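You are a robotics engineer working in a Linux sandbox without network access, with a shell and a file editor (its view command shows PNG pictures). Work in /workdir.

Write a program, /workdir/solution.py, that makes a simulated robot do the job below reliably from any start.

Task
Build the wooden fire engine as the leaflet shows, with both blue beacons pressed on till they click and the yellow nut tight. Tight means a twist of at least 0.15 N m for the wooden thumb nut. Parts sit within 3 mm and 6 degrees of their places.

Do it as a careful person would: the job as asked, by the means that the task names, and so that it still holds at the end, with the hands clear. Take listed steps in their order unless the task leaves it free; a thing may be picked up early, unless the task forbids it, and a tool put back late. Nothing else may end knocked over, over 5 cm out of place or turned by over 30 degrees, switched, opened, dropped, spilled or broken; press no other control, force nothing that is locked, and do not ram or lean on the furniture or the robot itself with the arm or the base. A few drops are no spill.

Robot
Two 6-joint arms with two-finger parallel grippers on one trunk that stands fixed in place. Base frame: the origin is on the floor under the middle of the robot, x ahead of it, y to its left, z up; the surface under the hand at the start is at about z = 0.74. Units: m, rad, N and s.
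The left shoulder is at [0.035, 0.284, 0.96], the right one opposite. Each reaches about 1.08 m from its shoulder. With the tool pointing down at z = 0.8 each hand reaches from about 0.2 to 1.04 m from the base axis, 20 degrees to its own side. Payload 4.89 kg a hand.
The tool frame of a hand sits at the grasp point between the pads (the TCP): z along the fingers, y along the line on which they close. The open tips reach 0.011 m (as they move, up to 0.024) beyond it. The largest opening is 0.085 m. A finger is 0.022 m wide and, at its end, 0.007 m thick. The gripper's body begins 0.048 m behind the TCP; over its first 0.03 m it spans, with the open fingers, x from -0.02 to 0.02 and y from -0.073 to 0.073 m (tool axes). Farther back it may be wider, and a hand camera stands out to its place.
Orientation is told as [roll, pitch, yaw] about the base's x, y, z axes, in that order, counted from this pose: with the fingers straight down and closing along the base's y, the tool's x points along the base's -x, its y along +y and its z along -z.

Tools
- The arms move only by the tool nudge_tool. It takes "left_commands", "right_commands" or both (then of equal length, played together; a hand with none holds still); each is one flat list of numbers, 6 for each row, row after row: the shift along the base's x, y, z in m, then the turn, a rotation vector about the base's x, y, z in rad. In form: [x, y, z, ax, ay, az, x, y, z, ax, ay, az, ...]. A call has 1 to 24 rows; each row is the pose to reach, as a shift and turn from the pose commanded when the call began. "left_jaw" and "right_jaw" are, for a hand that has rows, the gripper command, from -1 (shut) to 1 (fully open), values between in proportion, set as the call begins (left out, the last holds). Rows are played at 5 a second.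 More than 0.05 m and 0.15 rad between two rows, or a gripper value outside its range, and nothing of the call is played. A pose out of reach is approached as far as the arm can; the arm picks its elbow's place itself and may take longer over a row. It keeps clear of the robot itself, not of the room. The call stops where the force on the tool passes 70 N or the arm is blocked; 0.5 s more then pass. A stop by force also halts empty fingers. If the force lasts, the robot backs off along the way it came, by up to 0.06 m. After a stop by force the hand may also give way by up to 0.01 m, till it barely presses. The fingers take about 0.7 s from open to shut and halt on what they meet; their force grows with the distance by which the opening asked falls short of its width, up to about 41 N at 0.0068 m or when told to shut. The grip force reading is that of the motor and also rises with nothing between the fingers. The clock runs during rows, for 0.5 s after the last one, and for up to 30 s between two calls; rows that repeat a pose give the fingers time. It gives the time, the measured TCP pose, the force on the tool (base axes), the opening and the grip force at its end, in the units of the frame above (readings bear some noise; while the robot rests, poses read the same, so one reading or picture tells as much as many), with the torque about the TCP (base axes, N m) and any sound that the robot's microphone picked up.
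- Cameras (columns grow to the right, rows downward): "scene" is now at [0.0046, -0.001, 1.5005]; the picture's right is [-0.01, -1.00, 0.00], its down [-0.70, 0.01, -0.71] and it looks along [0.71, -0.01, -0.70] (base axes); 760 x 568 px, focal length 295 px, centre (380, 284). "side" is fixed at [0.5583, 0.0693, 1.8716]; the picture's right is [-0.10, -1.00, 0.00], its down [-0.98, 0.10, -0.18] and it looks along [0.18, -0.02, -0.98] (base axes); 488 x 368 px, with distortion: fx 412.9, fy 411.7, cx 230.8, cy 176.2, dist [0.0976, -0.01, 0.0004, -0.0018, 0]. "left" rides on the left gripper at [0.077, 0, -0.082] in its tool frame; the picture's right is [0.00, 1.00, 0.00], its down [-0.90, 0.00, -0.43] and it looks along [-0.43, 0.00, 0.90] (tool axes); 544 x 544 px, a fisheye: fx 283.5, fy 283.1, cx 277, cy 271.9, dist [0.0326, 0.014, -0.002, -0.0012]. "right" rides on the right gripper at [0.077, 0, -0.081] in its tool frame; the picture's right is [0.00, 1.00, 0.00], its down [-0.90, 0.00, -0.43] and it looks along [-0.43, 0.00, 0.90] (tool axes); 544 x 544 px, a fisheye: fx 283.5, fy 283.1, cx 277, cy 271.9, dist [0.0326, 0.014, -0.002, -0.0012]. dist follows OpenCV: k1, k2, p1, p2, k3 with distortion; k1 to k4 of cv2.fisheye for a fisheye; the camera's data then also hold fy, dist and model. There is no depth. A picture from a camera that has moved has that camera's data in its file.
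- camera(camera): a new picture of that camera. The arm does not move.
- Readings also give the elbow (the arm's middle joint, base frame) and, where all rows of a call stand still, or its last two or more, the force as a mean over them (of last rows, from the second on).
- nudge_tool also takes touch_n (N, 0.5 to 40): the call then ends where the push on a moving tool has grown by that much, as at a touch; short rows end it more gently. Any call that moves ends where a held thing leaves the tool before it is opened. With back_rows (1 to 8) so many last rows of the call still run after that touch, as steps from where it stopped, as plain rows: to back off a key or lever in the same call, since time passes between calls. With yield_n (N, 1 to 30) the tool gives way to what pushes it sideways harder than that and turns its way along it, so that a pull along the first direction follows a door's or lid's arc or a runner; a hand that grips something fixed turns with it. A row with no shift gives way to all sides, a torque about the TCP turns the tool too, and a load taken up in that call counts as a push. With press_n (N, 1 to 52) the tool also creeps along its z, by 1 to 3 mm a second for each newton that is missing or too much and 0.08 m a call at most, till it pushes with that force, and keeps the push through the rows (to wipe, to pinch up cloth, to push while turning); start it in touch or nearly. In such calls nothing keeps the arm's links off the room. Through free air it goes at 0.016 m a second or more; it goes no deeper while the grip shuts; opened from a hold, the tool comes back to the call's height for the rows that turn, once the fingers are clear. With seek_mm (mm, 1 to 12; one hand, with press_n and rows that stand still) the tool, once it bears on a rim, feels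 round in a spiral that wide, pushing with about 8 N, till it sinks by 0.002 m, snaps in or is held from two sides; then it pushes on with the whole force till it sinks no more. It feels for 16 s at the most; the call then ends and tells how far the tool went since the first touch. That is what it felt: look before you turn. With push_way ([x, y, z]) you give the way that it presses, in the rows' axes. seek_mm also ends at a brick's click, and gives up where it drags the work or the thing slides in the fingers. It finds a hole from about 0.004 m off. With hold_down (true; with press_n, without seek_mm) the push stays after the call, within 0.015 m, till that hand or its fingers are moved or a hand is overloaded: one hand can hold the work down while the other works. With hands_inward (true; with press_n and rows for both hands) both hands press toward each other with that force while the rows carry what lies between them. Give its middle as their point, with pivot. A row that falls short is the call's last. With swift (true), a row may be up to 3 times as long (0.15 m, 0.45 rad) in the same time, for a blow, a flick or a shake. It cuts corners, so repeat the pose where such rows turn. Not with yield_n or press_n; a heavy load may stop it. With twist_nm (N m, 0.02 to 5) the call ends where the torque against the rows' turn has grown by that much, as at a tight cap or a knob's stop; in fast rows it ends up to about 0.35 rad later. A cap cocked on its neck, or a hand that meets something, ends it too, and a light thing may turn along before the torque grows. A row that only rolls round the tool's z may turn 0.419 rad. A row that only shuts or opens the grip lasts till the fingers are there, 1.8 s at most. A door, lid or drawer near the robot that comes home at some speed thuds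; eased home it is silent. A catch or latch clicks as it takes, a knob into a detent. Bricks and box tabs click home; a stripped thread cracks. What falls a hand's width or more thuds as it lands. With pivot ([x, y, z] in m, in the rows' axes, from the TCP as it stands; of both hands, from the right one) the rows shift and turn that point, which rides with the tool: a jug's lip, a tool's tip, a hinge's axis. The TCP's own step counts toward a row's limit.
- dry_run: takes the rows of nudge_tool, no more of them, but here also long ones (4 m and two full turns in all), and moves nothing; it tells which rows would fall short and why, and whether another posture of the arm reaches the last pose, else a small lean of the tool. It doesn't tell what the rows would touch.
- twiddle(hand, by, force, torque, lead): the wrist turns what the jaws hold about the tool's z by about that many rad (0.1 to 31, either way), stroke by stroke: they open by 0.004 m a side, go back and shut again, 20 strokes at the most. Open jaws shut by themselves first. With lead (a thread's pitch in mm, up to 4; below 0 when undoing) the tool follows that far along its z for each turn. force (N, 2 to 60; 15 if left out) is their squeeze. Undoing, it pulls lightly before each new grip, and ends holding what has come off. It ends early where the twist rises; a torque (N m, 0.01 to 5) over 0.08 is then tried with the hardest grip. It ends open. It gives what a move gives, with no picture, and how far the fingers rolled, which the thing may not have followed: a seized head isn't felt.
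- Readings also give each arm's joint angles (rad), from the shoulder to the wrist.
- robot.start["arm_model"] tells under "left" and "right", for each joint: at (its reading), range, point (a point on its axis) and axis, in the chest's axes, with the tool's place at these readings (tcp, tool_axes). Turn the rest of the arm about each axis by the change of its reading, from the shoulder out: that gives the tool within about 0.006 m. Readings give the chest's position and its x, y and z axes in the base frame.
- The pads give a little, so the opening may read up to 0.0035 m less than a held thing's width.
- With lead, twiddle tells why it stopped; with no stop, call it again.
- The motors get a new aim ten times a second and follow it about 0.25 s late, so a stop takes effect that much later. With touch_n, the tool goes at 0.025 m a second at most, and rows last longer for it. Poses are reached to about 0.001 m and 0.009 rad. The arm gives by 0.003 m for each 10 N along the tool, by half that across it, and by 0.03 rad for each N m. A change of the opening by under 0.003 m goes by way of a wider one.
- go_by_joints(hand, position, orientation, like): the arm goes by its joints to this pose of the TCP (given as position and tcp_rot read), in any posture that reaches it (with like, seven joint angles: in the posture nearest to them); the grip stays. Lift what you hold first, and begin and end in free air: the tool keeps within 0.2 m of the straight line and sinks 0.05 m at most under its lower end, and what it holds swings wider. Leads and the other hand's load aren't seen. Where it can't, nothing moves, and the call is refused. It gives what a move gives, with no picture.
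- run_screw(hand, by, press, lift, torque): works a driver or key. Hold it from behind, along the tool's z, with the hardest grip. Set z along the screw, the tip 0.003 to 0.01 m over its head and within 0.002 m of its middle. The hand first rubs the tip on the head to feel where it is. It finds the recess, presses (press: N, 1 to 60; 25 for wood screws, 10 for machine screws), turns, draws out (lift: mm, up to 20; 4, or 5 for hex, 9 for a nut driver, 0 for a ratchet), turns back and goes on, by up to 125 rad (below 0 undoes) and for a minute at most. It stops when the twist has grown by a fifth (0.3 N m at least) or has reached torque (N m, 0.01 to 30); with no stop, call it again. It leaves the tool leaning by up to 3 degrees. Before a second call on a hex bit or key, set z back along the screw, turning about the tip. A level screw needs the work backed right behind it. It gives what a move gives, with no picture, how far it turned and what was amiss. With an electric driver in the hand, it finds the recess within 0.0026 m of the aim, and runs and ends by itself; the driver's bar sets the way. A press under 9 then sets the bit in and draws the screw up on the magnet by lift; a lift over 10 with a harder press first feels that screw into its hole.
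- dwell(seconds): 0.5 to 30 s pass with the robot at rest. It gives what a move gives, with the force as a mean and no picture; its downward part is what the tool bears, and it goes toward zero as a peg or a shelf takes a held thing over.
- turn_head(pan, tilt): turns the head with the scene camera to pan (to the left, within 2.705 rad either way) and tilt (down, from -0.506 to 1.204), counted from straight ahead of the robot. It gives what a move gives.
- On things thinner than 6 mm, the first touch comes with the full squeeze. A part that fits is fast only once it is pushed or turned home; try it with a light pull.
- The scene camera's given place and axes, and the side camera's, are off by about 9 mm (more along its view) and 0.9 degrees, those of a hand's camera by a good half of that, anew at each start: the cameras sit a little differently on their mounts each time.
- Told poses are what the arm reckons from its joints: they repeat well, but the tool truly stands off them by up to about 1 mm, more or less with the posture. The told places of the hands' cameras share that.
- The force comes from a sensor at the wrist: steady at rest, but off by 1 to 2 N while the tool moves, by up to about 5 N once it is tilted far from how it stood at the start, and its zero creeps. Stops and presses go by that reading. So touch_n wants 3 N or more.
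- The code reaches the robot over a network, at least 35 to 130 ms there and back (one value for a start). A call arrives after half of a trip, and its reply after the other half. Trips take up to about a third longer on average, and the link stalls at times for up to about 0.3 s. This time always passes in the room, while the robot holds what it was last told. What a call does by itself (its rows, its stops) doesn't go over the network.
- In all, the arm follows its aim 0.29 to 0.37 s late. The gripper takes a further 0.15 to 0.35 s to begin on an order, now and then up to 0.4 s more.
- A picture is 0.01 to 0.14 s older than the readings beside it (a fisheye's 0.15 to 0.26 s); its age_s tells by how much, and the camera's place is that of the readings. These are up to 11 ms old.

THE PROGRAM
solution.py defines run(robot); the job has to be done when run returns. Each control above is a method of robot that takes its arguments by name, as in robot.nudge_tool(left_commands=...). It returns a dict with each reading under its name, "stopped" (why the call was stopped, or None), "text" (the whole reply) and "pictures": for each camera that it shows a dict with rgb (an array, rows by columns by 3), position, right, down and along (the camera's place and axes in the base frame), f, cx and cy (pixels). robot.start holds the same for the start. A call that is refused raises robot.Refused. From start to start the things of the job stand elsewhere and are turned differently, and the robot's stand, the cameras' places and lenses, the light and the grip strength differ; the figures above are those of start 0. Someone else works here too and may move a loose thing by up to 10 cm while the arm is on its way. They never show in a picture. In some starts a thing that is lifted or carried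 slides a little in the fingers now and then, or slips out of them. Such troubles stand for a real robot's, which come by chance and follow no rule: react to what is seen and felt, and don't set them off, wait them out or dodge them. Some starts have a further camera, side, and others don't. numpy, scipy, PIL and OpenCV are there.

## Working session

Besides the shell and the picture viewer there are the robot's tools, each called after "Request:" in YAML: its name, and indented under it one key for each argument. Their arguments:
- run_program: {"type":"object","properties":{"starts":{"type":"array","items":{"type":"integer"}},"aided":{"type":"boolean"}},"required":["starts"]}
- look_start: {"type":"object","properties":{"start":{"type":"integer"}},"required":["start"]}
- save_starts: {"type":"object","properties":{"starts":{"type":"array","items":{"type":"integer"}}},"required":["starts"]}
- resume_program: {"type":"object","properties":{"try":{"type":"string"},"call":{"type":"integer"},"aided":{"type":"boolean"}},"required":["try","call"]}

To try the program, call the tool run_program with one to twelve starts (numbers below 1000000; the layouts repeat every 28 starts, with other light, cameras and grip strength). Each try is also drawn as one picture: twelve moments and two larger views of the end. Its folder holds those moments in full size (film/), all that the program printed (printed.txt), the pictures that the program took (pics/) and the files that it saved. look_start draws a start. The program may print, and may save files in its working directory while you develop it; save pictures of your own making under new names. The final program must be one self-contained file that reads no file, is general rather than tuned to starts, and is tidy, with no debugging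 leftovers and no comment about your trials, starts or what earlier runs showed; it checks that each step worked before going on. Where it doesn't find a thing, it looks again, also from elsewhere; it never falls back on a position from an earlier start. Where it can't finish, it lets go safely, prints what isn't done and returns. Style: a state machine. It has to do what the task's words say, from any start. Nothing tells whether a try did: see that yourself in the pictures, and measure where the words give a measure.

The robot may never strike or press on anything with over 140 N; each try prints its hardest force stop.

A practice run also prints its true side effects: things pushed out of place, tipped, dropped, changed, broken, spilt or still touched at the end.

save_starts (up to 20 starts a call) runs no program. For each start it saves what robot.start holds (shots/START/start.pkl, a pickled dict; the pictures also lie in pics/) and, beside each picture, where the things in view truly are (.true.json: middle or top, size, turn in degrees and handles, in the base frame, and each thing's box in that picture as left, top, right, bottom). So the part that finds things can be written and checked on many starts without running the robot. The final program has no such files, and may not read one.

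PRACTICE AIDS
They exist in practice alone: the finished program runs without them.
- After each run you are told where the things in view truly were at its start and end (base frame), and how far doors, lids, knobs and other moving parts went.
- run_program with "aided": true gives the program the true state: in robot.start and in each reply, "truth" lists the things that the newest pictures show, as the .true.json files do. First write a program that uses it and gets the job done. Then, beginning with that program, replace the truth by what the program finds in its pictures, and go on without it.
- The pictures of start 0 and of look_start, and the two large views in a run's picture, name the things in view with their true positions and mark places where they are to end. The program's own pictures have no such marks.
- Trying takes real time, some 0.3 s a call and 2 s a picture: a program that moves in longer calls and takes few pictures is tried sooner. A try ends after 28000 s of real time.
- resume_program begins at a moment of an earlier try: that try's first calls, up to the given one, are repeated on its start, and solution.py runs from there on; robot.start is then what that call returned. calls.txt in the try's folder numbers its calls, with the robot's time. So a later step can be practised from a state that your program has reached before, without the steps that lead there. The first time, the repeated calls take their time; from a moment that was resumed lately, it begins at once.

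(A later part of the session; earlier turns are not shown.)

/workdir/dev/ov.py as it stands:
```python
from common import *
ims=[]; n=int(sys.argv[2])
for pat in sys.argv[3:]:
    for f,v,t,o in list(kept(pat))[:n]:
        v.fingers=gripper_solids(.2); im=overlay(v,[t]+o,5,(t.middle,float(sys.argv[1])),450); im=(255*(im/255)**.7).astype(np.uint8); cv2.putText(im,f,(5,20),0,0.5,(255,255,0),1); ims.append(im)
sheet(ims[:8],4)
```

```bash
cd /workdir; for r in 112 113 116 118 119 124; do echo $r; grep -E "^== |engine chassis" runs/020_start$r/log.txt | awk '/^==/{s=$4} /chassis/{match($0,/chassis., \[[^]]*\], [-0-9.]*, [0-9]*/); printf "%s:%s | ", s, substr($0,RSTART+10,RLENGTH-10)}' | sed 's/, 0.808//g; s/0\.\([0-9]\)/.\1/g'; echo; done; grep -h "on seat" runs/020_start12[024]/log.txt | grep -E "rest|ring"
```

```text
112
1:[.826, -.008], -92.0, 0 | 2:[.826, -.008], -92.0, 0 | 3:[.826, -.008], -92.0, 0 | 4:[.826, -.008], -92.0, 0 | 5:[.826, -.009], -92.0, 0 | 6:[.826, -.008], -92.0, 0 | 7:[.826, -.009], -92.0, 0 | 8:[.826, -.009], -92.0, 0 | 9:[.826, -.009], -92.0, 0 | 10:[.826, -.009], -92.0, 0 | 11:[.826, -.009], -92.0, 0 | 12:[.826, -.009], -92.0, 0 | 13:[.826, -.009], -92.0, 0 | 13:[.827, -.009], -92.0, 0 | 13:[.827, -.008], -92.0, 0 | 13:[.827, -.008], -91.0, 0 | 13:[.827, -.008], -91.0, 0 | 13:[.827, -.008], -91.0, 0 | 13:[.827, -.008], -91.0, 0 | 13:[.826, -.008], -92.0, 0 | 13:[.827, -.007], -92.0, 0 | 14:[.827, -.007], -92.0, 0 | 15:[.827, -.007], -92.0, 0 | 
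113
1:[.865, .081], -9.0, 0 | 2:[.865, .081], -9.0, 0 | 3:[.865, .08], -9.0, 0 | 4:[.865, .08], -9.0, 0 | 5:[.865, .08], -9.0, 0 | 6:[.865, .08], -9.0, 0 | 7:[.865, .08], -9.0, 0 | 8:[.865, .08], -9.0, 0 | 9:[.865, .08], -9.0, 0 | 10:[.865, .081], -9.0, 0 | 11:[.865, .081], -9.0, 0 | 12:[.865, .081], -9.0, 0 | 13:[.864, .184], -91.0, 0 | 13:[.865, .184], -91.0, 0 | 13:[.865, .184], -91.0, 0 | 13:[.865, .184], -91.0, 0 | 13:[.865, .184], -9.0, 0 | 13:[.865, .185], -9.0, 0 | 13:[.865, .185], -9.0, 0 | 13:[.865, .185], -9.0, 0 | 13:[.865, .185], -9.0, 0 | 14:[.865, .185], -9.0, 0 | 15:[.863, .204], -92.0, 0 | 
116
1:[.872, .044], -9.0, 0 | 2:[.872, .044], -9.0, 0 | 3:[.872, .043], -9.0, 0 | 4:[.872, .043], -9.0, 0 | 5:[.872, .043], -9.0, 0 | 6:[.871, .044], -9.0, 0 | 7:[.871, .044], -9.0, 0 | 8:[.871, .044], -9.0, 0 | 9:[.871, .044], -9.0, 0 | 10:[.871, .044], -9.0, 0 | 11:[.871, .044], -9.0, 0 | 12:[.871, .044], -9.0, 0 | 13:[.871, .045], -9.0, 0 | 13:[.872, .044], -89.0, 0 | 13:[.872, .045], -89.0, 0 | 13:[.872, .045], -89.0, 0 | 13:[.872, .045], -89.0, 0 | 13:[.872, .045], -89.0, 0 | 13:[.872, .045], -89.0, 0 | 13:[.872, .045], -89.0, 0 | 13:[.872, .045], -89.0, 0 | 13:[.872, .046], -89.0, 0 | 13:[.873, .047], -89.0, 0 | 13:[.873, .047], -89.0, 0 | 13:[.873, .047], -89.0, 0 | 13:[.872, .047], -89.0, 0 | 13:[.872, .048], -89.0, 0 | 13:[.872, .049], -89.0, 0 | 13:[.872, .05], -89.0, 0 | 13:[.872, .05], -89.0, 0 | 13:[.872, .05], -89.0, 0 | 13:[.872, .051], -89.0, 0 | 13:[.872, .051], -89.0, 0 | 13:[.872, .052], -89.0, 0 | 13:[.872, .053], -89.0, 0 | 13:[.873, .054], -89.0, 0 | 13:[.873, .054], -89.0, 0 | 13:[.873, .054], -89.0, 0 | 13:[.873, .054], -89.0, 0 | 13:[.874, .055], -88.0, 0 | 13:[.874, .055], -88.0, 0 | 13:[.874, .055], -88.0, 0 | 13:[.874, .055], -88.0, 0 | 13:[.874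, .056], -88.0, 0 | 13:[.874, .057], -88.0, 0 | 13:[.874, .057], -88.0, 0 | 13:[.873, .058], -88.0, 0 | 13:[.873, .059], -89.0, 0 | 13:[.873, .061], -89.0, 0 | 13:[.873, .062], -89.0, 0 | 14:[.873, .062], -89.0, 0 | 15:[.873, .063], -89.0, 0 | 
118
1:[.865, -.12], -9.0, 0 | 2:[.865, -.12], -9.0, 0 | 3:[.865, -.119], -9.0, 0 | 4:[.865, -.118], -9.0, 0 | 5:[.865, -.119], -9.0, 0 | 6:[.865, -.118], -9.0, 0 | 7:[.865, -.117], -9.0, 0 | 8:[.865, -.117], -9.0, 0 | 9:[.865, -.116], -9.0, 0 | 10:[.865, -.117], -9.0, 0 | 11:[.865, -.117], -9.0, 0 | 12:[.865, -.117], -9.0, 0 | 13:[.865, -.118], -9.0, 0 | 13:[.865, -.117], -9.0, 0 | 13:[.866, -.115], -9.0, 0 | 13:[.866, -.115], -89.0, 0 | 13:[.866, -.115], -89.0, 0 | 13:[.867, -.115], -89.0, 0 | 13:[.868, -.114], -89.0, 0 | 13:[.868, -.114], -88.0, 0 | 13:[.868, -.114], -89.0, 0 | 14:[.868, -.113], -89.0, 0 | 15:[.868, -.113], -89.0, 0 | 
119
1:[.865, .03], -9.0, 0 | 2:[.865, .011], -9.0, 0 | 2:[.865, -.067, .819], -9.0, 6 | 2:[.865, -.067, .819], -9.0, 6 | 
124
1:[.865, -.02], -9.0, 0 | 2:[.865, -.02], -9.0, 0 | 3:[.865, -.021], -9.0, 0 | 4:[.865, -.021], -9.0, 0 | 5:[.865, -.021], -9.0, 0 | 6:[.865, -.02], -9.0, 0 | 7:[.865, -.02], -9.0, 0 | 8:[.865, -.019], -9.0, 0 | 9:[.865, -.018], -9.0, 0 | 10:[.865, -.019], -9.0, 0 | 11:[.865, -.018], -9.0, 0 | 12:[.865, -.018], -9.0, 0 | 13:[.865, -.018], -9.0, 0 | 13:[.865, -.017], -9.0, 0 | 13:[.865, -.016], -9.0, 0 | 13:[.865, -.015], -9.0, 0 | 13:[.865, -.014], -9.0, 0 | 13:[.865, -.013], -9.0, 0 | 13:[.865, -.012], -9.0, 0 | 13:[.865, -.011], -9.0, 0 | 13:[.865, -.011], -9.0, 0 | 14:[.865, -.011], -9.0, 0 | 15:[.865, -.011], -9.0, 0 | 
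  on seat ladder rest [ 0.27  0.63  0.02 -3.58 -1.48 -2.51] [0.83 0.36]
  on seat ladder rest [ 0.22  0.84 -0.16  6.15 -1.85 -3.62] [0.87 0.47]
  on seat ladder rest [-0.2   0.56 -0.08 -0.86 -1.11  1.06] [0.83 0.44]
  on seat ladder rest [-0.18  0.51  0.04 -3.42 -3.8  -0.12] [0.85 0.5 ]
  on seat ladder rest [ 0.02 -0.39  0.38 -0.75 -1.46 -3.47] [0.84 0.69]
  on seat turntable ring [-0.2   0.27 -0.51  3.71  0.84  0.01] [0.79 0.81]
  on seat ladder rest [ 0.03 -0.39 -0.28  0.38 -2.75 -3.06] [0.64 0.49]
  on seat turntable ring [ 0.12  1.15  0.29 -0.31  0.59  0.03] [0.78 0.26]
```

```bash
cd /workdir; ./lg 020_start112 16 | head -24 | cut -c1-170; echo; ./lg 020_start113 13 | head -42 | cut -c1-170; echo; ./lg 020_start113 15 | grep -v "^ h\|rows5 \[" | cut -c1-170
```

```text
== CHOOSE step 16
== INSPECT step 16
#656 1543.8 l rows24 [0.8194 0.0002 0.91] [0.025 -0.298 -0.896] F [1.6 -0.2 -1.8] w 0.0299 0.1 
#657 1548.8 l rows21 [0.8161 0.1105 0.9394] [0.168 0.276 -2.976] M [0.96 -0.57 -1.18] w 0.0299 0.1 
#658 camera left
#659 1553.3 l rows16 [0.8263 0.0896 0.9408] [0.299 -0.117 -1.585] M [1.08 -0.32 -1.34] w 0.0299 0.0 
#660 camera left
#661 1558.2 l rows18 [0.8067 0.0887 0.9395] [-0.083 -0.197 0.005] M [1.46 -0.43 -1.07] w 0.0299 0.1 
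#662 camera left
#663 1563.1 l rows18 [0.4985 0.4998 1.0809] [0.004 -0.005 -0.004] M [0.43 0.07 -1.4] w 0.0299 0.0 
#664 1568.8 r rows24 [0.7799 -0.1729 0.9562] [-0.22 0.183 2.637] F [0.2 -0.6 -0.1] w 0.0418 0.0 
#665 1570.9 r rows6 [0.8168 -0.1303 0.9405] [-0.166 0.286 2.974] M [0.36 -0.23 0.05] w 0.0418 0.1 
#666 camera right
#667 1575.4 r rows16 [0.8271 -0.11 0.9405] [-0.304 -0.119 1.591] M [0.11 -0.14 0.18] w 0.0418 0.0 
#668 camera right
#669 1580.3 r rows18 [0.8058 -0.1106 0.9407] [0.084 -0.201 -0.014] M [0.14 -0.64 0.03] w 0.0418 0.1 
#670 camera right
 track engine after 15 steps [0.09 0.07] [-0.64 1.15 -0.24 0.34 -0.41 1.08]
 on seat cab block [-0.58 0.99 1.06 0.39 -1.64 38.57] [0.38 0.63]
 on seat firefighter [-0.05 0.84 -0.05 -2.52 -0.23 -0.01] [0.08 0.17]
 on seat cab wall [1.35 -1.06 -0. -0.34 -0.31 -10.89] [0.34 0.08]
 on seat cab roof [-0.32 -0.45 0.42 -8.63 5.46 25.22] [0.44 0.46]
 on seat beacon [0.8 1.43 1.25 -0.64 0.21 -0.02] [0.16 0. ]
 on seat beacon [1.07 -0.21 -0.95 -0.53 -0.78 -0.01] [0.28 0. ]

== CHOOSE step 13
JOB nut left seat cost 0.1 lean/cant [10. 0.] tool [0. 2.39 27.74] open 0.044 slide [0. 0. 0.] goal [0.86 0.02 0.85]
== APPROACH step 13
#442 976.3 l rows16 {'left_jaw': 0.035} [0.8788 0.4878 0.8086] [0.002 0.178 2.979] M [0.56 1.09 -0.75] w 0.0449 0.1 {'heard': 'pop pop'}
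#443 camera left
 track nut [0.78 0.73] [0.01 -0.43 -0.05 0.01 -0.01 -6.95]
== GRASP step 13
#444 978.2 l rows3 [0.878 0.4865 0.7993] [0.002 0.178 2.971] M [0.16 0.18 -0.5] w 0.0444 0.0 
#445 981.8 l rows13 {'touch_n': 4} [0.8779 0.4874 0.7667] [-0.007 0.175 2.969] M [0.42 0.32 -0.21] w 0.0444 0.1 
#446 984.1 l rows5 {'left_jaw': -1.0} [0.8779 0.4874 0.7668] [-0.007 0.175 2.969] M [0.64 0.06 -0.59] w 0.0276 26.2 
#447 985.6 l rows3 [0.8779 0.4876 0.7932] [0.005 0.169 2.971] F [0.1 0.0 -0.6] w 0.0276 25.4 
== CARRY step 13
#448 991.8 l rows24 [0.8025 0.3057 0.8388] [-0.098 -0.14 0.461] F [0.6 1.0 -1.1] w 0.0276 25.7 
#449 997.5 l rows24 [0.7868 0.0965 0.8926] [0.119 0.124 -2.417] F [1.1 0.3 -0.3] w 0.0276 26.3 
#450 1000.7 l rows11 [0.8421 0.0459 0.9057] [0.004 0.18 3.14] M [0.72 0.03 -0.51] w 0.0276 26.3 
== ALIGN step 13
#451 camera left
 in hand [0.7 0.53] [-0.2 0.38 -0.03 0.01 0.21 0.01] [-12.1 0.14 8.01 0.03 -334.12 0.01]
 truly [0.3 0.2 0.1] -> [0.5 0.6 0.1] tilt 1 0.4
 track engine after 12 steps [0.07 0.02] [-0.64 -0.48 -0.28 -0.58 1.08 9.81]
SETBACK the engine isn't where it was
== SEARCH step 13
#452 1004.1 l rows6 [0.8733 0.0781 0.9301] [-0.002 -0.002 3.138] M [0.61 0.39 0.13] w 0.0276 26.1 
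#453 camera left
 in hand [0.66 0.67] [0.07 0.15 0.01 0.02 0. 0. ] [-0.24 0.04 0.65 -0.01 18.33 0.03]
 truly [0.8 0.2 -0.2] -> [0.7 0.4 -0.2] tilt 10 10.1
#454 1009.2 l rows18 [0.8659 0.0858 0.9302] [-0.002 0.0 -1.571] M [0.81 -0.48 -0.65] w 0.0276 25.5 
#455 camera left
 in hand [0.72 0.76] [0.11 -0.15 0.01 -0.01 -0.16 -0.01] [-0.77 -0.13 1.09 -0.06 -15.58 -0.18]
 truly [-0.4 0.2 -0.3] -> [-0.2 0.1 -0.3] tilt 10 10.0
#456 1014.2 l rows18 [0.8561 0.0773 0.93] [-0.002 -0.002 0.0] M [0.68 0.45 -0.25] w 0.0276 25.8 
#457 camera left
 in hand [0.71 0.73] [0.02 0.03 0. 0.01 -0.17 -0.01] [-0.42 0.03 0.43 0.07 -12.91 -0.16]
 truly [-1. -0.6 -0.1] -> [-1. -0.7 -0.1] tilt 10 10.1
#458 1019.1 l rows18 [0.865 0.0683 0.9299] [0.0 0.003 1.573] M [0.82 -0.23 -0.92] w 0.0276 26.0 
#459 camera left
 in hand [0.66 0.67] [-0.27 0.02 -0. -0.01 0.3 0.02] [-12.9 0.02 8.33 -0.03 -363.43 0.01]
 truly [0.4 -0.1 0. ] -> [0.4 -0.3 0. ] tilt 10 9.8
 track hose reel [0.89 0.84] [0.04 1.26 -0.13 -0.02 -0.03 -0. ]
 track firefighter [0.87 0.82] [1.08 -1.13 0.25 0.12 0.06 -0.06]
 track engine after 12 steps [0.03 -0.01] [-2.22 -1.04 0.49 0.73 1.37 -11.1 ]
 track engine after 12 steps [0.81 0.76] [-0.51 -1.04 0.7 0.81 -0.37 -16.6 ]

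== CHOOSE step 15
JOB firefighter right seat cost 0.9 lean/cant [20. 0.] tool [0. 2.5 54.69] open 0.037500000000000006 slide [0. 0. 0.] goal [0.86 0.05 0.76]
== APPROACH step 15
#647 1558.2 l rows19 [0.4996 0.5003 1.0804] [0.005 0.0 -0.004] M [0.02 0.02 -0.42] w 0.0424 0.1 
#648 1564.1 r rows24 {'right_jaw': -0.118} [0.9634 -0.0529 0.8813] [0.002 0.349 -2.616] F [-1.2 0.4 0.7] w 0.0372 0.1 
#649 1565.4 r rows2 {'right_jaw': -0.118} [0.9637 -0.0544 0.8806] [0.002 0.349 -2.616] F [-0.9 0.4 0.5] w 0.0372 0.0 
#650 camera right
 track engine after 14 steps [0.16 0.29] [-2.99 1.35 -0.13 0.24 -0.82 13.37]
 track firefighter [0.74 0.7 ] [-1.08 0.73 -0.26 -0.03 0.03 0. ]
== GRASP step 15
#651 1567.5 r rows3 [0.9615 -0.0535 0.8717] [0.002 0.349 -2.616] M [-0.46 0.29 0.56] w 0.0372 0.1 
#652 1573.2 r rows24 {'touch_n': 4} [0.9611 -0.0533 0.8005] [-0.005 0.351 -2.625] F [-0.8 0.6 0.6] w 0.0372 0.0 
#653 1574.9 r rows4 {'touch_n': 4} [0.9621 -0.0536 0.7946] [-0.005 0.351 -2.616] M [-1.32 0.59 0.81] w 0.0372 0.1 
#654 1577.2 r rows5 {'right_jaw': -1.0} [0.9621 -0.0535 0.7946] [0.003 0.347 -2.613] M [-0.97 0.36 0.77] w 0.0216 25.8 
#655 1578.9 r rows3 [0.962 -0.0534 0.8192] [-0.005 0.351 -2.623] F [-0.8 0.6 0.7] w 0.0216 26.4 
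== CARRY step 15
#656 1582.5 r rows13 [0.858 0.0404 0.8511] [0.005 0.347 -1.597] M [-0.61 -0.71 -0.05] w 0.0216 26.1 
== ALIGN step 15
#657 camera right
 in hand [0.66 0.71] [-0.19 0.22 -0.07 0.04 0.56 0.01] [0.63 0.23 -1.2 0.53 5.47 0.19]
 truly [0.8 0. -0. ] -> [0.6 0.2 -0. ] tilt 0 0.3
 track engine after 14 steps [0.38 0.64] [0.38 1.66 -0.29 0.21 0.61 -0.22]
 guides [-0.13 -0.05 0.02] z 0.1 [58] 0.77
#658 1585.4 r rows6 [0.8588 0.0674 0.8361] [-0.005 0.347 -1.6] M [-0.1 -0.25 0.11] w 0.0216 25.2 
#659 camera right
 in hand [0.68 0.75] [0.01 0.09 0. 0.04 0.54 0.01] [0.61 0.1 -0.63 0.44 7.8 0.15]
 truly [0. 0.2 -0. ] -> [-0.1 0.2 -0. ] tilt 0 0.3
 guides [-0.15 -0.09 0.02] z 0.1 [58 11] 0.80
#660 1587.4 r rows3 [0.8588 0.0676 0.8338] [-0.005 0.347 -1.6] M [-0.37 -0.58 0.21] w 0.0216 26.0 
 entry error [0.08 -0.4 -0.02 -1.24 -4.75 -1.77]
== LOWER step 15
#668 1602.6 r rows5 {'touch_n': 4} [0.859 0.0676 0.8193] [-0.005 0.347 -1.6] F [-0.5 -0.1 0.5] w 0.0216 25.8 
== RELEASE step 15
#674 1614.3 r rows4 {'right_jaw': -0.306} [0.8586 0.0676 0.8155] [0.005 0.349 -1.597] M [-0.32 -0.27 0.89] w 0.0295 0.0 
#675 1615.8 r rows3 [0.8588 0.0678 0.8405] [0.005 0.349 -1.597] F [0.0 -0.6 0.0] w 0.0295 0.1 
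== CHECK step 15
#677 camera right
[('fire engine chassis' [0.863 0.204 0.808] -92.0 0 [0.756 0.861]) ('firefighter figure' [0.859 0.07 0.792] 75.0 0 [0.762 0.823])]
 track engine after 14 steps [0.72 0.67] [-0.19 -0.13 0.09 0.47 -0.04 -0.07]
 on seat firefighter [-0.18 0.05 0.22 -9.11 -1.55 0.06] [0.8 0.96]
```

```bash
cd /workdir; for r in 113 118; do ./lg 020_start$r 10 | grep -v "^#" | head -14 | cut -c1-150; echo; done; ./lg 020_start119 2 | grep -v "rows5 \[" | head -48 | cut -c1-170
```

```text
== CHOOSE step 10
JOB ladder rest left seat cost 2.4 lean/cant [-20.01 0. ] tool [3.99 -0. 26.81] open 0.06 slide [0. 0. 0.] goal [0.87 0.12 0.82]
== APPROACH step 10
 track ladder rest [0.04 -0.01] [-0.27 -0.06 -0.43 0.01 0.07 3.34]
SETBACK the ladder rest isn't where it was
== SEARCH step 10
 track ladder rest [0.87 0.82] [-0.56 -0.45 -0.54 -0. 0.06 4.59]
 track nut [0.8 0.75] [-1.5 1.09 0.02 -0.02 -0. 14.02]
missing [] [('engine after 9 steps' array([865.15 76.21 740.31]) -90) ('leaflet' array([1014.95 53.  740. ]) 0) ('carton' array([1189.95 550.  740. ])
== CHOOSE step 10
JOB ladder rest left seat cost 2.4 lean/cant [-20. 0.] tool [3.99 -0. 26.81] open 0.06 slide [0. 0. 0.] goal [0.87 0.12 0.82]
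== APPROACH step 10
 track ladder rest [0.06 0.01] [0.46 0.37 0.09 -0.01 0.03 4.05]
== GRASP step 10

== CHOOSE step 10
JOB ladder rest left seat cost 1.3 lean/cant [20. -0.] tool [-3.99 0. 26.81] open 0.06 slide [0. 0. 0.] goal [0.86 -0.07 0.82]
== APPROACH step 10
 track nut [0.83 0.78] [0.34 -1.2 -0.24 0.01 0.08 11.79]
 track ladder rest [0.07 0.09] [0.97 -1.15 0.01 -0.01 0. -11.25]
SETBACK the ladder rest isn't where it was
== SEARCH step 10
 track firefighter [0.83 0.78] [0.83 -2.33 -0.52 0.11 -0. 0. ]
 track ladder rest [0.08 0.06] [-1.77 -1. -0.03 -0.01 0. -35.6 ]
 track nut [0.84 0.79] [0.16 0.06 -0.06 -0.01 -0.03 -5.32]
 track engine after 9 steps [0.72 0.67] [1.31 -2.61 -0.32 0.37 0.24 10.59]
missing [] [('engine after 9 steps' array([865.84 -122.55 740.08]) -89) ('leaflet' array([1041.16 -140.  740. ]) 0) ('carton' array([1189.16 347.  740
== CHOOSE step 10
JOB ladder rest right seat cost 0.4 lean/cant [15. 0.] tool [-3.17 0. 26.48] open 0.06 slide [0. 0. 0.] goal [0.87 -0.08 0.82]

== CHOOSE step 2
JOB firefighter left seat cost 0.8 lean/cant [10.01 -0. ] tool [0. 1.21 53.94] open 0.037500000000000006 slide [0. 0. 0.] goal [0.86 0.15 0.78]
== APPROACH step 2
#74 183.9 l rows11 {'left_jaw': -0.118} [0.7593 -0.0948 0.8805] [-0.002 0.178 1.307] M [0.36 -0.17 -0.37] w 0.0371 0.0 
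#75 camera left
 track engine after 1 steps [0.83 0.78] [0.81 0.73 0.09 -0.29 -0.15 -0.61]
 track deck board [0.87 0.82] [0. 0.25 -0.11 0.1 0.18 0.6 ]
 track ladder [0.78 0.73] [0.42 0.82 -0.17 0.19 0.09 -0.74]
 track locker [0.84 0.79] [0.54 -0.15 0.13 0.11 -0.06 -1.02]
 track turntable ring [0.85 0.8 ] [0.49 0.51 0.15 0.1 0.08 -0. ]
 track firefighter [0.62 0.58] [0.42 0.28 -0.54 0.09 -0.03 0. ]
== GRASP step 2
#76 185.5 l rows3 [0.7601 -0.0944 0.8697] [-0.002 0.178 1.309] M [0.33 0.04 -0.29] w 0.0371 0.0 
#77 191.0 l rows24 {'touch_n': 4} [0.7604 -0.0946 0.7996] [0.002 0.169 1.309] F [0.0 0.3 -0.2] w 0.0371 0.1 
#78 192.5 l rows4 {'touch_n': 4} [0.7606 -0.0946 0.7935] [-0.002 0.178 1.309] M [0.35 0.1 -0.99] w 0.0371 0.1 
#79 194.8 l rows5 {'left_jaw': -1.0} [0.7605 -0.0946 0.7938] [-0.002 0.178 1.309] M [0.17 0.05 -0.59] w 0.0215 37.7 
#80 196.1 l rows3 [0.7606 -0.0948 0.8182] [-0.002 0.178 1.309] F [0.1 0.1 -0.5] w 0.0215 37.4 
== CARRY step 2
#81 200.1 l rows16 [0.8711 0.1745 0.8765] [0.002 0.171 1.309] M [0.41 0.34 -0.61] w 0.0215 37.6 
== ALIGN step 2
#82 camera left
 in hand [0.34 0.65] [0.92 0.49 0.18 0.02 -1.89 0. ] [-19.87 0.05 4.07 0.28 -291.5 0.09]
 truly [0.2 0.4 -4.2] -> [-2.4 -9.4 4.5] tilt 2 17.1
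 track engine after 1 steps [0.85 0.8 ] [-0.81 -0.96 -0.02 -0.12 0.3 -0.4 ]
 guides [-0.04 -0.03 0.02] z 0.1 [58] 0.77
#83 202.5 l rows7 [0.8655 0.1533 0.8706] [0.0 0.471 1.302] M [0.91 0.36 -1.11] w 0.0215 37.9 
#84 camera left
 in hand [0.54 0.68] [-0.04 0.05 -0.02 0. 0.12 0. ] [-15.49 0.03 -10.39 0.04 -372.02 0.03]
 truly [-2.3 -7.7 6.7] -> [-4.2 -14.8 6.6] tilt 16 21.2
 guides [-0.05 -0.02 0.02] z 0.1 [58 26] 0.57
#85 204.6 l rows6 [0.8667 0.1588 0.8687] [-0.003 0.842 1.305] M [1.26 0.37 -1.02] w 0.0215 38.1 
 entry error [-0.13 -0.07 0.27 1.08 2.14 -0.91]
== LOWER step 2
 h 27.7 [-0. 0.01 -0.01] 0.01
 h 26.7 [-0.01 0.04 -0.03] 0.00
 h 25.7 [-0. 0.04 -0.02] 0.02
 h 24.7 [0.02 0.09 -0.06] 0.00
 h 23.6 [-0.05 0.06 -0.03] 0.02
 h 22.6 [0.01 0.09 -0.07] 0.01
#93 225.2 l rows11 {'touch_n': 4} [0.8662 0.1582 0.8423] [-0.005 0.843 1.306] F [1.7 0.6 1.8] w 0.0215 38.0 
 h 2.0 [0.02 0.57 2.38] 0.01
== RELEASE step 2
#95 232.2 l rows4 {'left_jaw': -0.306} [0.8663 0.1579 0.8418] [-0.003 0.841 1.306] M [1.19 0.41 -0.86] w 0.0293 0.1 
#96 233.7 l rows4 [0.8665 0.158 0.8791] [-0.003 0.841 1.306] F [0.9 0.9 -1.7] w 0.0293 0.0 
== CHECK step 2
#98 camera left
[('fire engine chassis' [0.865 0.011 0.808] -90.0 0 [0.756 0.861]) ('firefighter figure' [0.866 0.146 0.813] -8.0 90 [0.799 0.827])]
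 track engine after 1 steps [0.44 0.71] [0.12 -2.26 -0.09 0.08 -0.28 5.99]
```

```bash
cd /workdir/dev; export OMP_NUM_THREADS=1; python ov.py 0.06 2 '020_start113/views/*hover_rest' '020_start118/views/*hover_rest' '020_start12[02]/views/*built_rest' '020_start11[26]/views/*built_rest' 2>/dev/null
```

```text
(no output)
```

View /workdir/dev/m.png

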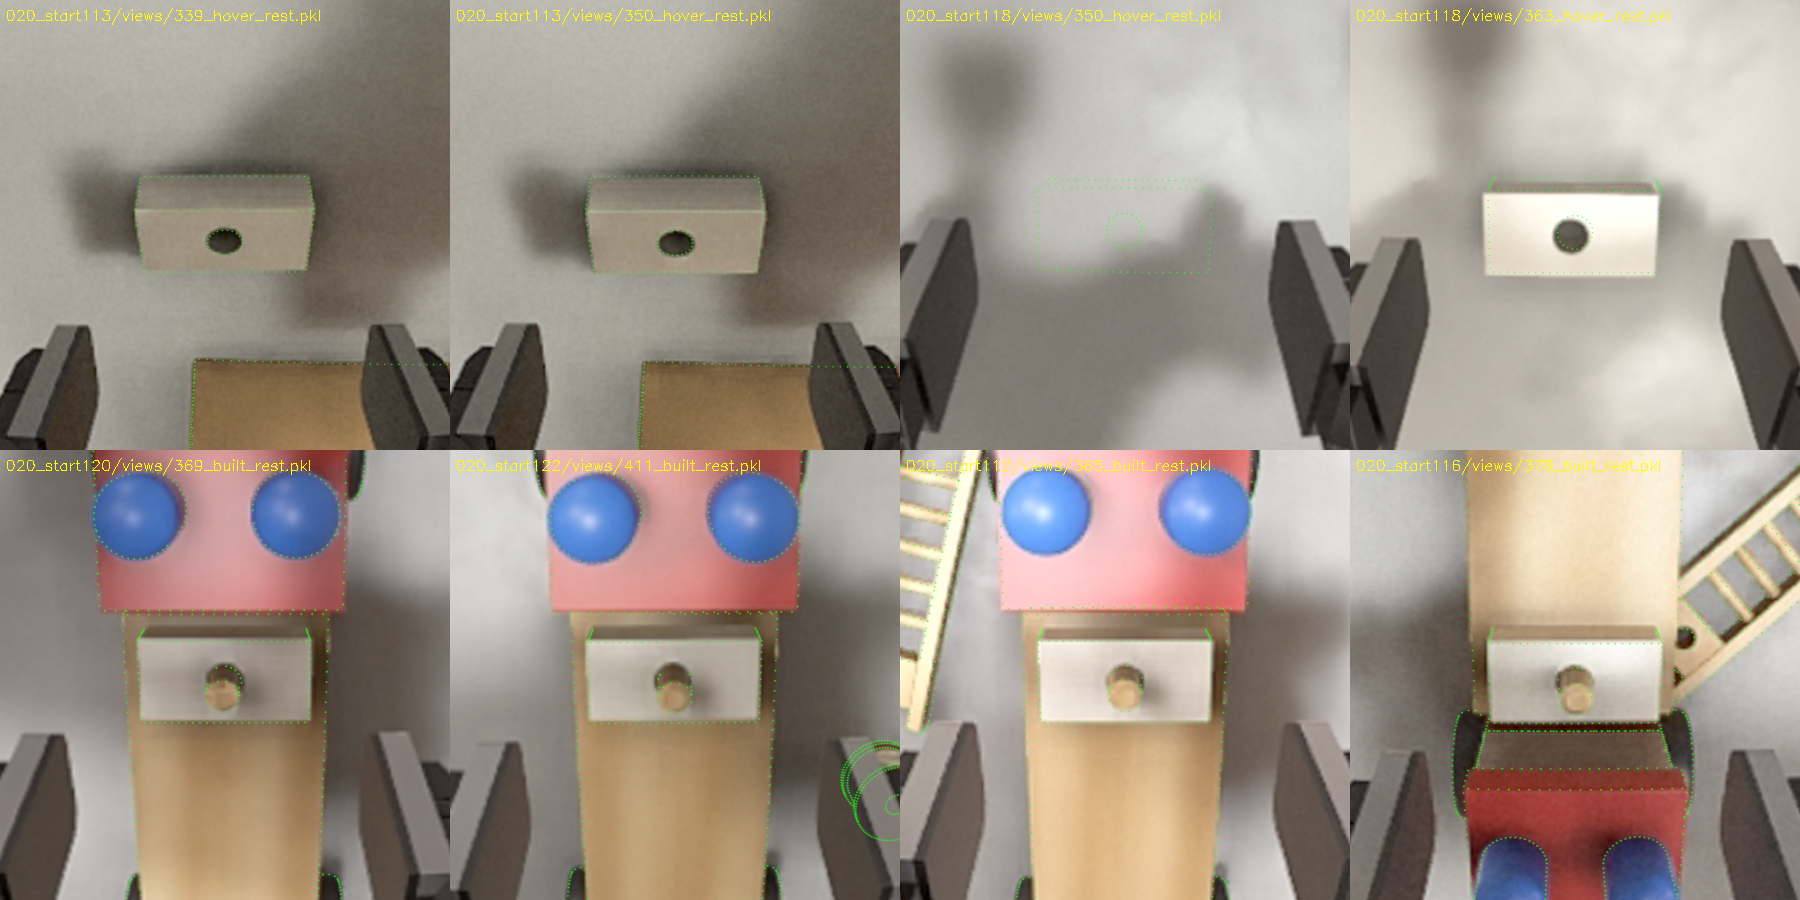

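```bash
cd /workdir; grep -n -B4 -A2 "70 N\|passed\|blocked" runs/020_start119/log.txt | sed -E 's/ T \[[^]]*\]//' | cut -c1-210 | tail -12; echo; ./lg 020_start122 6 | grep -v "track\|rows5 \[\|^ h \|camera" | head -34 | cut -c1-165; echo; ./lg 020_start122 7 | head -22 | cut -c1-165
```

```text
1943-  h 62.4 [0.06 0.06 3.33] 0.00
1944-#888 1722.7 l rows3  [0.8662, 0.0245, 0.9026] [0.0, 0.175, 1.569] M [0.16, -0.24, -0.87] w 0.056 37.9  
1945-SETBACK the cab wall won't go on
1946-== SET_DOWN step 3 cpu 180
1947:#889 1726.7 l rows15  [0.6603, 0.2227, 0.803] [0.005, 0.171, 1.576] M [-1.17, 0.19, 8.21] w 0.0 1.3 stopped in row 15 (left hand): the force on the tool passed its limit at 70 {'heard': 'thud', 'stops so f
1948-== RECOVER step 3 cpu 180
1949:#890 1728.8 l rows6 {'left_jaw': 0.694} [0.6605, 0.2229, 0.8335] [0.002, 0.171, 1.576] M [0.13, -0.58, -0.32] w 0.0719 0.0  {'stops so far': '1, the hardest at 70 N'}
1950-SETBACK the cab wall slipped out of the fingers
1951-== FINISH step 3 cpu 180
1952:#891 1733.3 l rows18  [0.5001, 0.4995, 1.0805] [0.002, 0.002, 0.0] M [-0.52, -0.11, 0.18] w 0.0719 0.0  {'stops so far': '1, the hardest at 70 N'}
1953-#892 camera scene

== CHOOSE step 6
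JOB beacon left seat cost 0.3 lean/cant [10. 0.] tool [0. 2.43 28.27] open 0.034 slide [0. 0. 0.] goal [0.85 -0.03 0.85]
== APPROACH step 6
#193 440.5 r rows24 [0.5001 -0.5001 1.0798] [-0.002 0.003 0.005] M [-0.78 -0.15 -0.43] w 0.0264 0.0 
#194 446.9 l rows24 {'left_jaw': -0.2} [0.7626 0.2712 0.8353] [0.037 0.152 -2.65] F [-1.5 0.6 -0.2] w 0.0343 0.0 
#195 448.8 l rows5 {'left_jaw': -0.2} [0.7855 0.2506 0.8143] [-0.002 0.18 -2.877] M [-0.73 1.11 -0.36] w 0.0343 0.0 
== GRASP step 6
#197 450.8 l rows3 [0.7856 0.2518 0.8042] [0.005 0.176 -2.875] M [-1.1 0.65 -0.47] w 0.0343 0.1 
#198 454.6 l rows14 {'touch_n': 4} [0.786 0.2514 0.7688] [-0.005 0.174 -2.882] M [-0.71 0.79 -0.43] w 0.0343 0.1 
#199 457.0 l rows5 {'left_jaw': -1.0} [0.786 0.2514 0.7688] [-0.005 0.174 -2.882] M [-0.81 0.43 -0.2] w 0.0175 23.8 
#200 458.6 l rows3 [0.7854 0.2517 0.7926] [0.004 0.171 -2.882] F [-1.2 0.6 -1.0] w 0.0175 24.0 
== CARRY step 6
#201 461.1 l rows12 [0.8156 0.0519 0.8735] [-0.005 0.174 -3.067] F [-0.5 2.2 -1.9] w 0.0 17.8 stopped in row 9 (left hand): the held thing left the tool; the command
== RECOVER step 6
#202 463.3 l rows6 {'left_jaw': -0.2} [0.8144 0.0545 0.9037] [-0.005 0.176 -3.063] M [-1.04 0.55 -0.66] w 0.034 0.1 
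SETBACK the beacon slipped out of the fingers
== SEARCH step 6
#203 465.4 l rows6 [0.8244 0.0518 0.9301] [0.002 0.002 -3.142] M [-1.21 0.4 -1.01] w 0.034 0.1 
#205 470.2 l rows18 [0.8156 0.0603 0.9297] [-0.002 -0.005 -1.569] M [-0.55 0.14 -0.92] w 0.034 0.1 
#207 475.2 l rows18 [0.8064 0.0527 0.9301] [-0.001 0.004 -0.003] M [-0.55 0.72 -1.19] w 0.034 0.1 
#209 480.2 l rows18 [0.8152 0.0428 0.9301] [0.0 0.003 1.567] M [-0.77 0.49 -1.09] w 0.034 0.0 
missing [] [('engine after 5 steps' array([865.02 -124.94 740.11]) -90) ('leaflet' array([1019.93 -69.  740. ]) 0) ('carton' array([1188.93 348.  740. ]) 178) ('wate
== CHOOSE step 6
JOB beacon left spot cost 1.6 lean/cant [-29.92 -4. ] tool [-21.12 -1.19 21.92] open 0.034 slide [0. 0. 0.] goal [0.7 0.04 0.74]
== APPROACH step 6
#211 493.8 l rows24 {'left_jaw': -0.2} [0.8046 0.2184 0.8339] [-0.293 -0.328 -1.023] F [0.2 0.4 -1.3] w 0.034 0.0 
#212 496.3 l rows8 {'left_jaw': -0.2} [0.8015 0.2565 0.8126] [-0.085 -0.523 -1.623] M [0.68 0.39 -1.56] w 0.034 0.0 
== GRASP step 6
#214 498.3 l rows3 [0.8011 0.2543 0.8026] [-0.085 -0.523 -1.632] M [0.4 0.39 -1.63] w 0.034 0.0 
#215 501.9 l rows13 {'touch_n': 4} [0.8022 0.2541 0.77] [-0.075 -0.524 -1.637] M [1.0 0.4 -1.31] w 0.034 0.1 
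#216 504.5 l rows5 {'left_jaw': -1.0} [0.8022 0.2541 0.77] [-0.075 -0.524 -1.637] M [0.7 0.43 -1.34] w 0.0175 23.9 
#217 506.1 l rows3 [0.8024 0.2542 0.7949] [-0.082 -0.513 -1.64] F [0.6 0.6 -2.1] w 0.0175 23.7 
== SET_DOWN step 6
#219 511.6 l rows11 {'touch_n': 3} [0.8015 0.2569 0.7698] [-0.084 -0.532 -1.623] F [0.9 0.3 -0.8] w 0.0175 23.7 TOUCH11

== CHOOSE step 7
JOB water tank right seat cost 0.1 lean/cant [9.97 0.01] tool [-1.28 0. 35.6 ] open 0.07200000000000001 slide [0. 0. 0.] goal [0.86 -0.1 0.78]
== APPROACH step 7
#261 611.9 r rows24 {'right_jaw': 0.694} [0.8923 -0.2767 0.8648] [0.085 0.003 0.459] F [-0.7 -0.1 0.2] w 0.0723 0.0 
#262 615.4 r rows13 {'right_jaw': 0.694} [0.9124 -0.3827 0.8368] [0.004 0.168 -0.7] M [-0.39 -0.6 0.03] w 0.0723 0.0 
#263 camera right
 track engine after 6 steps [0.88 0.83] [0.07 1.32 0.2 -0.71 0.22 -0.23]
 track deck board [0.91 0.86] [0.08 0.86 -0.02 -0.05 -0.14 0.44]
 track water tank [0.91 0.86] [0.27 0.85 0.16 0.29 0.5 -0.6 ]
== GRASP step 7
#264 617.5 r rows3 [0.9125 -0.3815 0.8269] [-0.002 0.177 -0.709] M [-0.14 -0.68 0.18] w 0.0723 0.1 
#265 622.5 r rows20 {'touch_n': 4} [0.9123 -0.3817 0.7759] [-0.002 0.177 -0.709] M [0.17 -0.68 0.07] w 0.0723 0.2 
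#266 625.4 r rows5 {'right_jaw': -1.0} [0.9124 -0.3817 0.776] [-0.002 0.177 -0.709] M [0.13 -0.71 0.08] w 0.0 17.6 
#267 628.4 r rows5 {'right_jaw': 0.694} [0.9124 -0.3817 0.776] [-0.002 0.177 -0.709] M [0.05 -0.54 0.35] w 0.0723 0.1 
#268 630.9 r rows8 [0.9126 -0.3818 0.8271] [-0.002 0.177 -0.709] M [-0.27 -0.56 0.01] w 0.0723 0.1 
SETBACK no proper hold on the water tank
== SEARCH step 7
#269 635.4 r rows18 [0.9176 -0.375 0.9298] [0.004 -0.002 -2.352] M [-0.21 -0.49 -0.58] w 0.0723 0.0 
#270 camera right
#271 640.4 r rows18 [0.9042 -0.3739 0.93] [0.005 -0.002 -0.784] M [-0.35 -0.3 -0.37] w 0.0723 0.1 
#272 camera right
#273 645.2 r rows18 [0.9054 -0.3867 0.9303] [-0.007 0.002 0.785] M [-0.46 -0.16 -0.46] w 0.0723 0.1 
```

```bash
cd /workdir; for r in 112 113 116 118 124; do grep notch runs/020_start$r/log.txt | tail -9 | sed 's/  notch//; s/ \+/ /g' | paste -sd'|'; done; ./lg 020_start116 13 | grep -A14 "== SCREW" | tail -15 | cut -c1-150; grep -h heard runs/020*/log.txt | grep -o "'heard.*" | sort | uniq -c
```

```text
 60 [-0.63 -0.19 5.82] 0.010| 4 [ 0.07 -0.19 -0.21] -0.030| 5 [ 0.04 -0.22 0.13] 0.070| 6 [ 0.12 -0.16 2.04] 0.060| 7 [-0.19 -0.13 2.13] -0.070| 8 [0.15 0.02 2.27] 0.120| 9 [-0.29 -0.51 3.52] 0.190| 10 [-0.45 -0.11 3.36] 0.200| 11 [-0.47 -0.01 3.54] 0.321
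 10 [0.19 0.04 0.19] -0.070| 11 [-0.02 0.13 -0.21] 0.010| 12 [-0.31 0.16 -0.83] 0.060| 13 [0.2 0.05 1.79] 0.070| 14 [-0.46 0.27 2.81] 0.120| 15 [-0.75 -0.01 3.01] 0.130| 16 [-0.27 0.98 3.68] 0.180| 17 [-0.3 -0.26 2.97] 0.281| 18 [-0.49 -0.37 3.06] 0.331
 12 [ 0.16 -0.17 -0.13] 0.025| 12 [-2.81 0.38 3.62] 0.041| 1 [ 0.14 -0.11 -0.32] 0.057| 2 [-0.01 -0.13 -0.63] 0.085| 3 [0.65 0.29 1.85] 0.135| 4 [ 0.69 -0.19 3.6 ] 0.175| 5 [-1.5 0.29 2.58] 0.176| 6 [-0.43 -0.53 3.13] 0.382| 7 [ 0.93 -0.66 2.52] 0.446
 60 [ 0.08 -0.57 0.05] -0.010| 13 [ 0.65 -0.14 -0.66] -0.010| 14 [ 0.1 0.2 -0.44] 0.070| 15 [-3.15 -1. 3.69] 0.051| 16 [2.46 0.25 1.99] 0.089| 17 [-3.07 -0.1 3.92] 0.132| 18 [-0.65 0.12 3.5 ] 0.180| 19 [0.18 0.02 2.93] 0.200| 20 [-3.57 -0.08 3.48] 0.209
 48 [-0.12 0.03 0.51] 0.010| 60 [ 0.02 -0.06 -0.57] -0.050| 4 [-0.18 0.18 0.07] -0.020| 5 [ 0.67 -0.18 0.1 ] 0.101| 6 [-0.26 0.07 4.37] 0.070| 7 [0.17 0.15 1.98] 0.120| 8 [-0.08 -0.21 3.45] 0.120| 9 [ 0.14 -0.02 3.33] 0.220| 10 [-0.22 0.38 2.9 ] 0.270
== SCREW step 13
#847 2005.5 r rows14 {'right_jaw': -0.012} [0.8696 -0.0012 0.9138] [-0.002 0.349 -3.022] M [1.06 -0.11 1.62] w 0.042 0.0 
#848 2008.7 r rows11 {'touch_n': 5} [0.8685 -0.0013 0.8784] [-0.002 0.349 -3.022] M [1.08 -0.69 1.6] w 0.042 0.1 
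#849 2010.8 r rows5 [0.8685 -0.0012 0.8784] [-0.002 0.349 -3.022] M [0.86 -0.89 1.76] w 0.042 0.0 
#850 2013.2 r rows5 {'right_jaw': -1.0} [0.8685 -0.0012 0.8785] [-0.002 0.349 -3.022] M [0.52 -0.95 1.6] w 0.0276 23.5 
#851 2014.4 r rows12 {'twist_nm': 0.08} [0.8685 -0.0008 0.8785] [0.0 0.349 -3.046] F [1.1 -0.7 1.5] w 0.0276 23.5 stopped in row 2 (right hand): the t
#852 2016.3 r rows5 [0.8685 -0.0012 0.8785] [0.0 0.349 -3.102] M [1.03 -0.22 1.46] w 0.0276 24.1 
 notch 1 [0.14 -0.11 -0.32] 0.057
#853 2017.6 r rows11 {'twist_nm': 0.08} [0.8685 -0.001 0.8785] [0.0 0.349 3.138] F [2.2 -0.1 2.0] w 0.0276 23.8 stopped in row 3 (right hand): the tor
#854 2019.5 r rows5 [0.8685 -0.0002 0.8786] [-0.002 0.349 3.1] M [0.43 -0.19 0.97] w 0.0276 23.3 
 notch 2 [-0.01 -0.13 -0.63] 0.085
#855 2020.7 r rows1 {'twist_nm': 0.08} [0.8686 -0.0002 0.8786] [-0.002 0.347 3.072] F [0.4 0.0 1.8] w 0.0276 23.3 stopped in row 1 (right hand): the t
#856 2022.6 r rows5 [0.8685 0.0008 0.8785] [-0.004 0.349 3.014] M [1.22 -0.34 3.5] w 0.0276 24.0 
 notch 3 [0.65 0.29 1.85] 0.135
#857 2023.7 r rows1 {'twist_nm': 0.08} [0.8686 0.001 0.8785] [0.0 0.351 2.994] F [2.1 0.3 2.8] w 0.0276 23.8 stopped in row 1 (right hand): the torque
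      1 'heard': 'pop, pop'}
     18 'heard': 'snap'}
      1 'heard': 'thud', 'stops so far': '1, the hardest at 70 N'}
```

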